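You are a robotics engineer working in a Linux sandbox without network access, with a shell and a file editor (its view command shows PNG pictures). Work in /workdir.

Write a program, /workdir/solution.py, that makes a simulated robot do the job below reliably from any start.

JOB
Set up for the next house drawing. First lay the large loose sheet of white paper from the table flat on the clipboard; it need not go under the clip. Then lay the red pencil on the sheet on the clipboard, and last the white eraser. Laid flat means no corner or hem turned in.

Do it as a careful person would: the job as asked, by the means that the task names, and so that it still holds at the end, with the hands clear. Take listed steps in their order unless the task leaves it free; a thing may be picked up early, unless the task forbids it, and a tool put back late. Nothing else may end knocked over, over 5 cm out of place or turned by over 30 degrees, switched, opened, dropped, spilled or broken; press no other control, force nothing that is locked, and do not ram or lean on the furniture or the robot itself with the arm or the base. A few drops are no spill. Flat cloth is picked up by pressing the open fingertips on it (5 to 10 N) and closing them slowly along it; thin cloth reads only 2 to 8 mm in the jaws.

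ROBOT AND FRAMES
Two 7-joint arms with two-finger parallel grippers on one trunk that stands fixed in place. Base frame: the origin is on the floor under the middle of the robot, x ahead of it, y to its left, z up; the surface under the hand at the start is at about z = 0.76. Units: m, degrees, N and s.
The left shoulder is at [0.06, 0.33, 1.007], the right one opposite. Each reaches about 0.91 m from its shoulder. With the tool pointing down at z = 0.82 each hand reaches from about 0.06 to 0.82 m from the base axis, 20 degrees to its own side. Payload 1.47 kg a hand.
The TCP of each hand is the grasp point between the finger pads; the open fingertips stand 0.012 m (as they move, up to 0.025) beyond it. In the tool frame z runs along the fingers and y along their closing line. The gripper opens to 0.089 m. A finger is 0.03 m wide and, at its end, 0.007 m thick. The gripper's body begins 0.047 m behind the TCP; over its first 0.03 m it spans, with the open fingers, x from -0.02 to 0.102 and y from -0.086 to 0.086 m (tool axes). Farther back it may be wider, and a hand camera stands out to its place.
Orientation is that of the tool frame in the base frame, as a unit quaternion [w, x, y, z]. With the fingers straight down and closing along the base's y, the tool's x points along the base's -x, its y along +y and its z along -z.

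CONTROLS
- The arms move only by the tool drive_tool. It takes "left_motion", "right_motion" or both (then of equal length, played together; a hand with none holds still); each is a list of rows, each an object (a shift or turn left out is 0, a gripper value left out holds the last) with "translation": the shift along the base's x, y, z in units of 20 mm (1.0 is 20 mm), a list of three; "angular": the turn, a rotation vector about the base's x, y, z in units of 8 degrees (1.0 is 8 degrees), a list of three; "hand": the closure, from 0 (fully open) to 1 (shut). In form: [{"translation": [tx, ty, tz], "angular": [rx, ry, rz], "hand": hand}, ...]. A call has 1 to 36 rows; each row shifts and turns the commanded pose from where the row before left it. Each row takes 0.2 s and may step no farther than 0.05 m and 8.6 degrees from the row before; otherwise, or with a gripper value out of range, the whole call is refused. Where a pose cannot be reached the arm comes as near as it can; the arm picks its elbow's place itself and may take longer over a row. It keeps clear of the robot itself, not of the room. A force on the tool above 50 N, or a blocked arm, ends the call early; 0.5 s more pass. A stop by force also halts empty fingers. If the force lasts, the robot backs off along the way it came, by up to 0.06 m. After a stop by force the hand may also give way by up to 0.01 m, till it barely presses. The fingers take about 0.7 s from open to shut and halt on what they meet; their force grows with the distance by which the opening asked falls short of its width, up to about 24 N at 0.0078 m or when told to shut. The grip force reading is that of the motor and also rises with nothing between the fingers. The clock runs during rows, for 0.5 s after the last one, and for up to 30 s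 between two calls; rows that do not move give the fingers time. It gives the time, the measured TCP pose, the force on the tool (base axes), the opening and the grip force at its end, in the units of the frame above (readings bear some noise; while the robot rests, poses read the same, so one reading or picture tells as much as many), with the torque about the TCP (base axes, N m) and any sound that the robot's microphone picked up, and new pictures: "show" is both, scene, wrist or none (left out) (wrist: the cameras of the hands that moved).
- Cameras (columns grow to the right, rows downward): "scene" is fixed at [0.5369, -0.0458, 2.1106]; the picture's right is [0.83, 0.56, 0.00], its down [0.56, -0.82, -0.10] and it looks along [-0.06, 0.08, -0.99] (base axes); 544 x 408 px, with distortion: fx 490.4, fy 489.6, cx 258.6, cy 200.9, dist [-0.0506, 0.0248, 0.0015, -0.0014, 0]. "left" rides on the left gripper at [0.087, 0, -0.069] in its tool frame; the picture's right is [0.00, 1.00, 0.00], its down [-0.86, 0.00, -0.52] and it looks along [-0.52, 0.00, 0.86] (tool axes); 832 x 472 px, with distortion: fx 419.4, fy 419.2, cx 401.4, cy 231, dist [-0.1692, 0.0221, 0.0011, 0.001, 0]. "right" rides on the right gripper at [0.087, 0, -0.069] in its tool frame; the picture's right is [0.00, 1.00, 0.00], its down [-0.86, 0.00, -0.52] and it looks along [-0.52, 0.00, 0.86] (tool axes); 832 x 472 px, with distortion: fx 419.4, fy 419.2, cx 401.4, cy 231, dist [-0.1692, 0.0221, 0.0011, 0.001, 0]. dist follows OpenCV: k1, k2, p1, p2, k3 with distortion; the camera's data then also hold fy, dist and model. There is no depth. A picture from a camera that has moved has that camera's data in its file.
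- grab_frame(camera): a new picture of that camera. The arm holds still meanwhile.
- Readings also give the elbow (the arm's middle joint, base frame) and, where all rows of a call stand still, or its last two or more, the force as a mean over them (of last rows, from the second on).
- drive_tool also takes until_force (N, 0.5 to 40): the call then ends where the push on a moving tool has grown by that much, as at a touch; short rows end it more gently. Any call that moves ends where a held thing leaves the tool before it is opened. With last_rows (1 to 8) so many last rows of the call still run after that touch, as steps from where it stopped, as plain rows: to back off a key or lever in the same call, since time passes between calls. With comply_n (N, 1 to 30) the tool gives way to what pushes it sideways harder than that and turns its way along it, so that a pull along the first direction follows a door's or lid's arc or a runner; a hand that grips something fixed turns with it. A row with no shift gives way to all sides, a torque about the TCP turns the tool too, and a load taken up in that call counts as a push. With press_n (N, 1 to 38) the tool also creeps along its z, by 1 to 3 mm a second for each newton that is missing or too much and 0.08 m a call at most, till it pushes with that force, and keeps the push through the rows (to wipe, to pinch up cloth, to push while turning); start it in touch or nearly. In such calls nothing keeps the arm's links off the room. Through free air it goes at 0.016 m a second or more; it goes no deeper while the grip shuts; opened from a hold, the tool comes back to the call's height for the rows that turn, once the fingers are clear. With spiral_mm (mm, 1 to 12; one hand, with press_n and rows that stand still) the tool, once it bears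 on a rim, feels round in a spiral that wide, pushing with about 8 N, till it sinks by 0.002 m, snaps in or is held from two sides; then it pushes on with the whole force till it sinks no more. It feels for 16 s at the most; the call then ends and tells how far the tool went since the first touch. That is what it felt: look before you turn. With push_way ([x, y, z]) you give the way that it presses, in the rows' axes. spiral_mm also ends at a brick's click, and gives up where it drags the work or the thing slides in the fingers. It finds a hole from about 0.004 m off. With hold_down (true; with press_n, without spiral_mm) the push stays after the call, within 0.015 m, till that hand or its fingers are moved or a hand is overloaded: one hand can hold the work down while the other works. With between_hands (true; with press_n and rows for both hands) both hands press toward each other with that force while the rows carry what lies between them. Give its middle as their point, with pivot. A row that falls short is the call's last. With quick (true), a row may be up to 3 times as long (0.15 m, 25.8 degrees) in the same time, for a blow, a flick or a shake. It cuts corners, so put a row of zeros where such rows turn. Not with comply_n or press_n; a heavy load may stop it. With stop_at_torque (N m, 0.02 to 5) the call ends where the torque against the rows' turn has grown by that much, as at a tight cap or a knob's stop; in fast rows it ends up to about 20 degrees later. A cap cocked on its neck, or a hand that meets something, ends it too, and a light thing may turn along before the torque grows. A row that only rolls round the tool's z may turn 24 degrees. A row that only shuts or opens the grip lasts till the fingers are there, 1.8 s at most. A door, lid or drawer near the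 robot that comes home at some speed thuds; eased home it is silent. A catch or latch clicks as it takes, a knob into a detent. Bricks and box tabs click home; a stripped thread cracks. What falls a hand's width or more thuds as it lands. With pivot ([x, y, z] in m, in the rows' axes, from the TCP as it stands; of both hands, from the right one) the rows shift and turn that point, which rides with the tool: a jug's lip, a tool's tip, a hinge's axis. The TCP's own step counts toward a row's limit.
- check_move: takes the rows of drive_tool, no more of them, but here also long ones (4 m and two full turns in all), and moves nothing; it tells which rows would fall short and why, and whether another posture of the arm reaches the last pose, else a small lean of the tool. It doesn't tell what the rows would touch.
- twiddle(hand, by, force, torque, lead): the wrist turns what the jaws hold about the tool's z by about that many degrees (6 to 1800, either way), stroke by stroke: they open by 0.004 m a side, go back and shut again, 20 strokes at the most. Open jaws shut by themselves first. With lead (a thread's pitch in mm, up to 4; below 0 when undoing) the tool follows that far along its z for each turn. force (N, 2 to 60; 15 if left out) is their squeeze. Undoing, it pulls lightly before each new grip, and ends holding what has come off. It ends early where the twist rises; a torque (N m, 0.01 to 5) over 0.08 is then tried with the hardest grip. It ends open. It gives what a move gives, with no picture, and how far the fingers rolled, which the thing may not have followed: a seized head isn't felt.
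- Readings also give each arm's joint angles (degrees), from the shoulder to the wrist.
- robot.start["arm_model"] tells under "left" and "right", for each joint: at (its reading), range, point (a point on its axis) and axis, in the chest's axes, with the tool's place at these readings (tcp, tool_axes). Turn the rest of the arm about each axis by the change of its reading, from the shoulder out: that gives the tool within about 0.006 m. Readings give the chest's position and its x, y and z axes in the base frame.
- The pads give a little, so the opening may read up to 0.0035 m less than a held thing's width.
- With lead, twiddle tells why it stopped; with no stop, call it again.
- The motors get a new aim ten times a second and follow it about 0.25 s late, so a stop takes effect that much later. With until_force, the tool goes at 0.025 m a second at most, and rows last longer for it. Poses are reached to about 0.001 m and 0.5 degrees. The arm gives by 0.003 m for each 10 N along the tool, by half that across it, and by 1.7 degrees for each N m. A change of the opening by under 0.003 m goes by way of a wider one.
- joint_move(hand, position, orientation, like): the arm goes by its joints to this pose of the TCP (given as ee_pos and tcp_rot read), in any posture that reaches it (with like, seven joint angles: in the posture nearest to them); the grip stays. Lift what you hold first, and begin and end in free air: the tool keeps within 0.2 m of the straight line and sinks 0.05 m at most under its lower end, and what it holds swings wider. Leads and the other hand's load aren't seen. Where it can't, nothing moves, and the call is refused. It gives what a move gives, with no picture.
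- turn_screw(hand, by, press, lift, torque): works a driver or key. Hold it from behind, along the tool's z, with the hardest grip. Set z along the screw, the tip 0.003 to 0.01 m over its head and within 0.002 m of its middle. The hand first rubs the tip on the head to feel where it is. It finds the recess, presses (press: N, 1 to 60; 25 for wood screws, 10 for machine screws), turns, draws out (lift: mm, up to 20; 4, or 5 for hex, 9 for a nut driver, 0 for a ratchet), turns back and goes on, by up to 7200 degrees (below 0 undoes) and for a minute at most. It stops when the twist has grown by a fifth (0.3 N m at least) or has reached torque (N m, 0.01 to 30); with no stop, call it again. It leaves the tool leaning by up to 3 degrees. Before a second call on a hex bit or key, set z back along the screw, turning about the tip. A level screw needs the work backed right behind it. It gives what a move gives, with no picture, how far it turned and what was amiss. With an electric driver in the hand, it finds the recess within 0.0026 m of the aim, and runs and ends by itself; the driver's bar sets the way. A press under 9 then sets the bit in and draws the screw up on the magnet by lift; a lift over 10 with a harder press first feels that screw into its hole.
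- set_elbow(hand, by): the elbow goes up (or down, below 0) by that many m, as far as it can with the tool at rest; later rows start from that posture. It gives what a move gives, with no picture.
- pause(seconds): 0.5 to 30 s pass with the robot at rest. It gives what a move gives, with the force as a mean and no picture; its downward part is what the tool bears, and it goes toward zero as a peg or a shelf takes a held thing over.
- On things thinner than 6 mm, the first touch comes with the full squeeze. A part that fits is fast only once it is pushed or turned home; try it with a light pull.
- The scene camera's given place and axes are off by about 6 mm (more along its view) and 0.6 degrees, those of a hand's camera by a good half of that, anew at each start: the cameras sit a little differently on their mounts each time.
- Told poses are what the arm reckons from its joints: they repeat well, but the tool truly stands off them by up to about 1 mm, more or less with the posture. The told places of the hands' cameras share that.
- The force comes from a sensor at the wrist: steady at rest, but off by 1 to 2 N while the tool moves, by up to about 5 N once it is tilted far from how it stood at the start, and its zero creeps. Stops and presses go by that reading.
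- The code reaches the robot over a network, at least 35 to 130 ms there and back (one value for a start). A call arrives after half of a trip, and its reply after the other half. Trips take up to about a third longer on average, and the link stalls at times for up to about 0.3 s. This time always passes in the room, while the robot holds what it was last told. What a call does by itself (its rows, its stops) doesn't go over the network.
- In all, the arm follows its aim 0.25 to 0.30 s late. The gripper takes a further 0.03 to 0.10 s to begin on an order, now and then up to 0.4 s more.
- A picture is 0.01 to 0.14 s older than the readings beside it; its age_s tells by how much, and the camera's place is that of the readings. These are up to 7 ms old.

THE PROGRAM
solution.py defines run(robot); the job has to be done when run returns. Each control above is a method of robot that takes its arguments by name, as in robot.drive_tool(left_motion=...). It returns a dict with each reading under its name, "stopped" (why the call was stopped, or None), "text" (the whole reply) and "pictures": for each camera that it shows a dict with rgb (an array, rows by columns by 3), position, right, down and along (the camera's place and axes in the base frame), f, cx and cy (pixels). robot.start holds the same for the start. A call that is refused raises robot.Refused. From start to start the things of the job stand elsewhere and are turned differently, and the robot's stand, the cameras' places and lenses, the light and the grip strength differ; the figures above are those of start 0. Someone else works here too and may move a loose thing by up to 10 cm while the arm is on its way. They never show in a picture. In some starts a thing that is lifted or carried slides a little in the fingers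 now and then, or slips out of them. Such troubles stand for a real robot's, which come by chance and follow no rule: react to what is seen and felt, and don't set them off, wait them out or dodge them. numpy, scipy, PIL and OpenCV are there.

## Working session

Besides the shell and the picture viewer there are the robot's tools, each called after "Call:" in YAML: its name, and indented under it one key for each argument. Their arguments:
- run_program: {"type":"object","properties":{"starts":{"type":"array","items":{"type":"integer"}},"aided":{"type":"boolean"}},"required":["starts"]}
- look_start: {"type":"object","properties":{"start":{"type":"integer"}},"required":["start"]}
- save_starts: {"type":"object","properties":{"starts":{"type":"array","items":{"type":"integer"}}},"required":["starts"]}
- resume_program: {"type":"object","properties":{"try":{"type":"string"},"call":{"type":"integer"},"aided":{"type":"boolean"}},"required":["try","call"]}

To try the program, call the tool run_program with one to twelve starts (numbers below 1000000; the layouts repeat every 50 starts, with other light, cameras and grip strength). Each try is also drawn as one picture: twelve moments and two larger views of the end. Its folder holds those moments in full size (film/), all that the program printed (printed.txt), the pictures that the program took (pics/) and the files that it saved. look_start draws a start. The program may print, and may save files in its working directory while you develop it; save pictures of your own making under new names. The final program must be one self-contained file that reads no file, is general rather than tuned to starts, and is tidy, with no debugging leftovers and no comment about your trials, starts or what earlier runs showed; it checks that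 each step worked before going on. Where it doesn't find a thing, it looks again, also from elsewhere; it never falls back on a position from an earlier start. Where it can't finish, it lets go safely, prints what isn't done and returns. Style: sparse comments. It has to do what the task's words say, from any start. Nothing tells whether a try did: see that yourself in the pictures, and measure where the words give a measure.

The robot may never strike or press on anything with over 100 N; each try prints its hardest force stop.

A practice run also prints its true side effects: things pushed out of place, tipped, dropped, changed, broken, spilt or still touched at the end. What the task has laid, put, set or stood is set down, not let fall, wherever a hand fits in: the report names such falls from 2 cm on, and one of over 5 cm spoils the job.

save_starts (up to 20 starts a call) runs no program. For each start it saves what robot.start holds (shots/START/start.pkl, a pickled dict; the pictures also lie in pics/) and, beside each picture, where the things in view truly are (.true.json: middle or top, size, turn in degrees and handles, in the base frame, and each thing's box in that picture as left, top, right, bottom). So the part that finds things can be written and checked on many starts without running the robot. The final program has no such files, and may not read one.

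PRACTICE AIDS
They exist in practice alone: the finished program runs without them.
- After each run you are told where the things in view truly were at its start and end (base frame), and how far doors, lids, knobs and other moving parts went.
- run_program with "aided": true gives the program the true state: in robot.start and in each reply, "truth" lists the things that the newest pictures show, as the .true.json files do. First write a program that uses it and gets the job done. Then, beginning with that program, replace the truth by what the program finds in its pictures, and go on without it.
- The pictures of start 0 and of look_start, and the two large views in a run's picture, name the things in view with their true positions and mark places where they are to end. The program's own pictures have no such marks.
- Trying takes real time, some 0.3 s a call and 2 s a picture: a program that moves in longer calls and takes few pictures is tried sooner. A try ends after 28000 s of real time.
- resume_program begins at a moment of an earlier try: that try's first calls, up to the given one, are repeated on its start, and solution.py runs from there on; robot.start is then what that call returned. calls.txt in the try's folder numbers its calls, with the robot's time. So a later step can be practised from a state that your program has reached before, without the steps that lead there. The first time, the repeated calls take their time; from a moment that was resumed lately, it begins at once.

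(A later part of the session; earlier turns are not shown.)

View /workdir/v/retries.png

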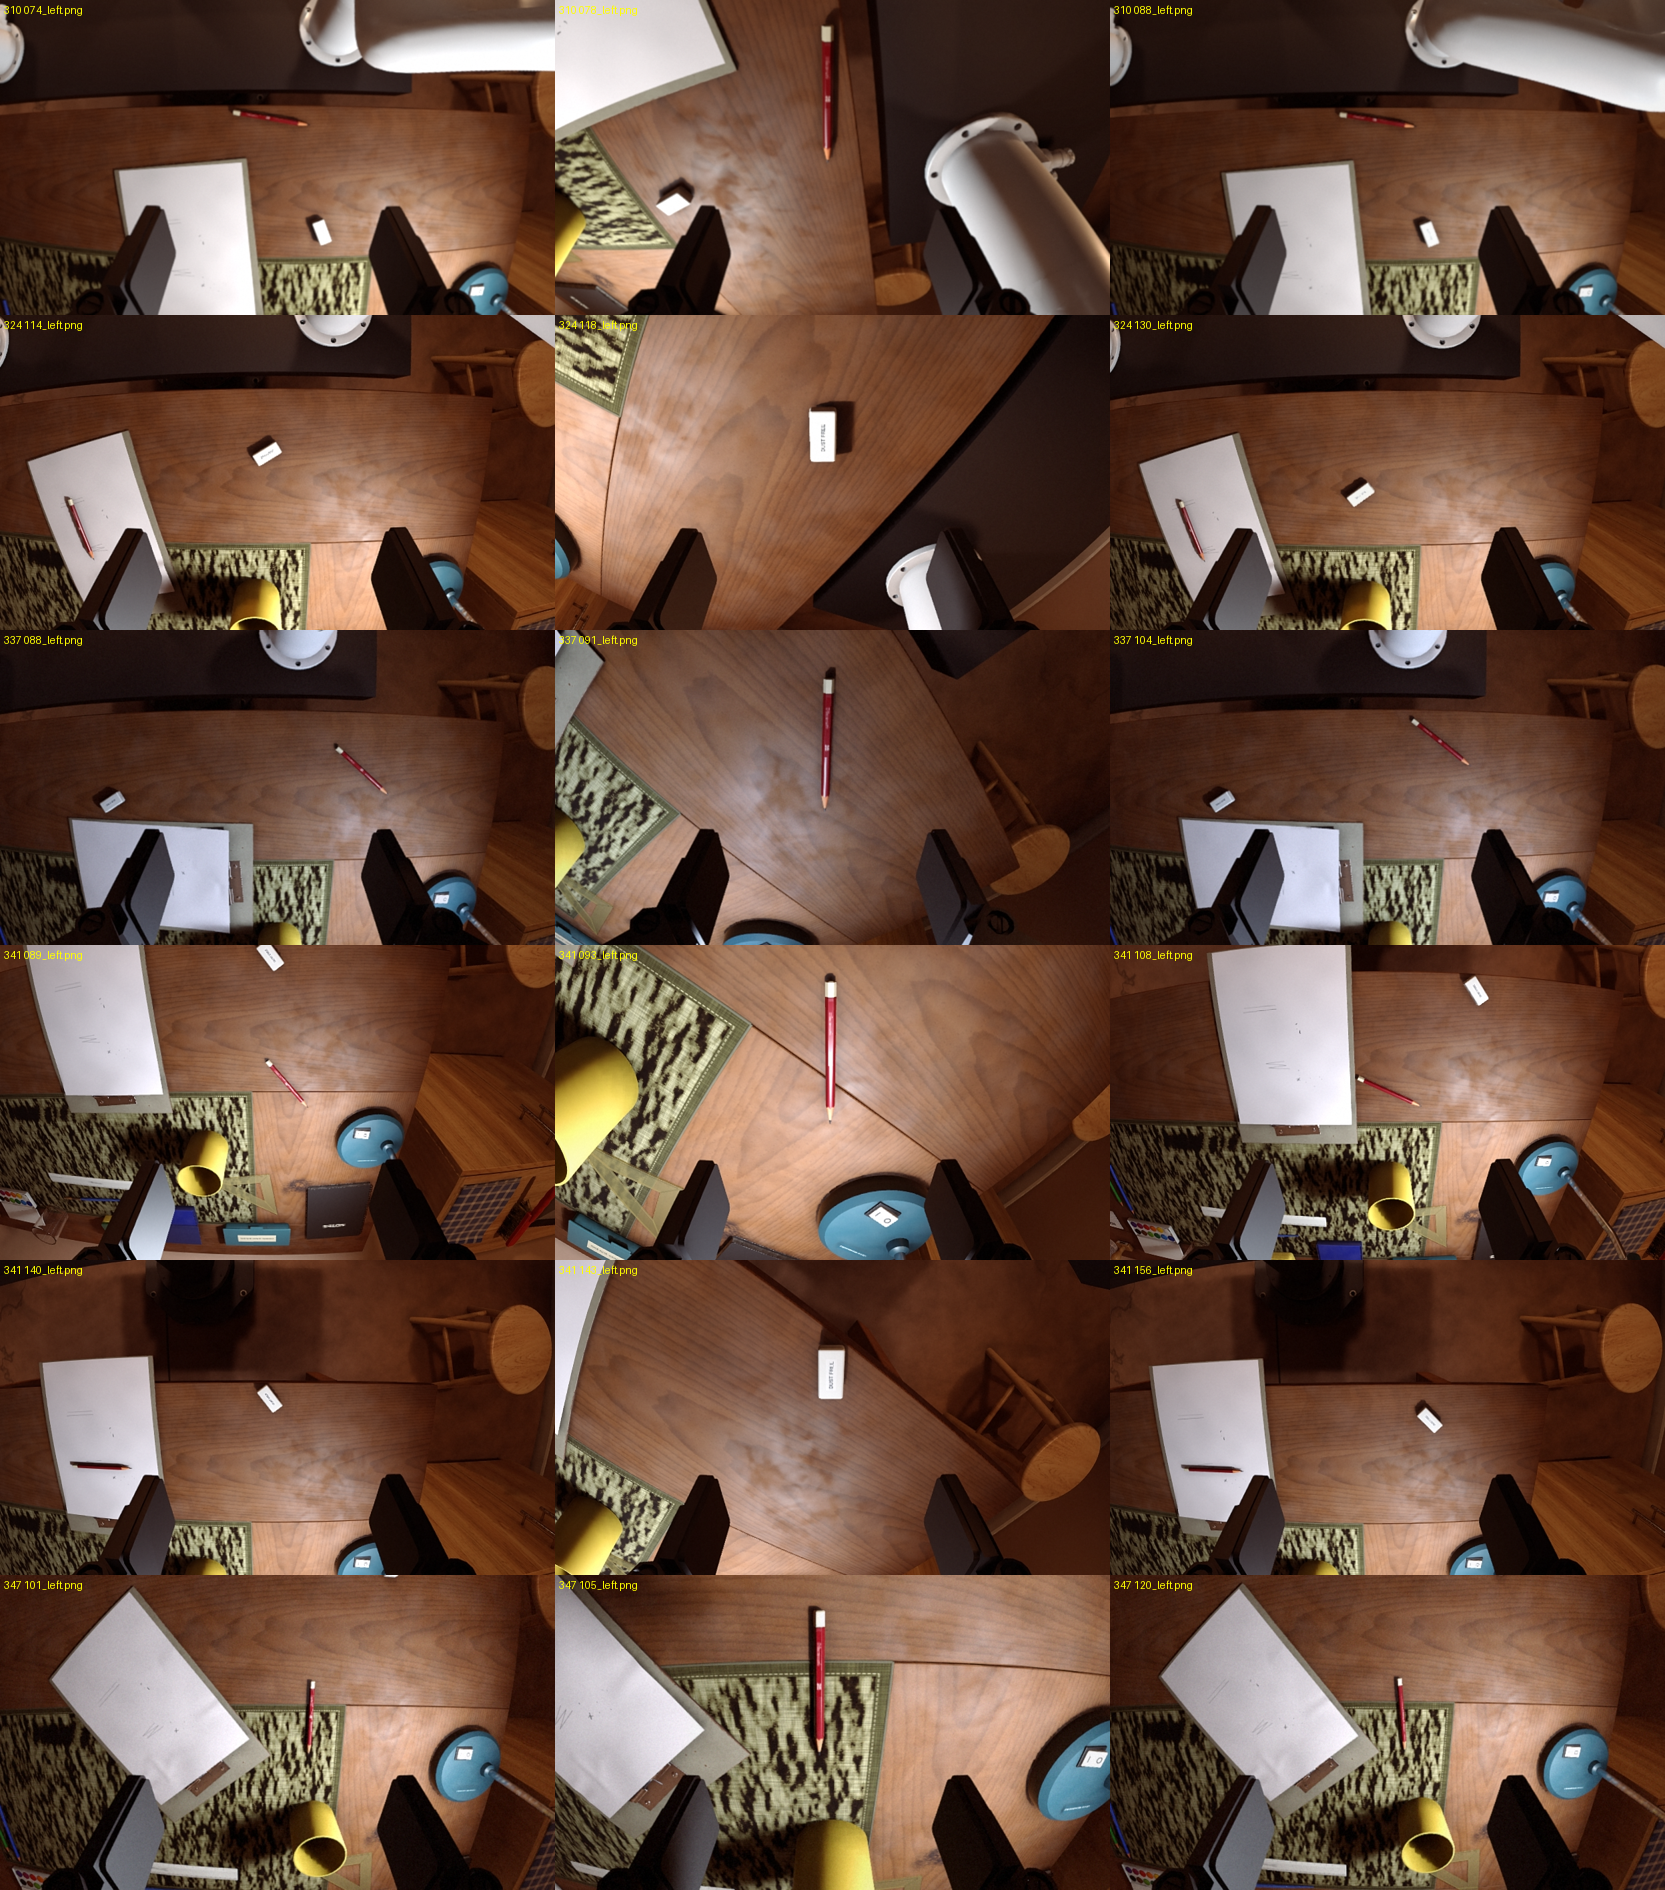

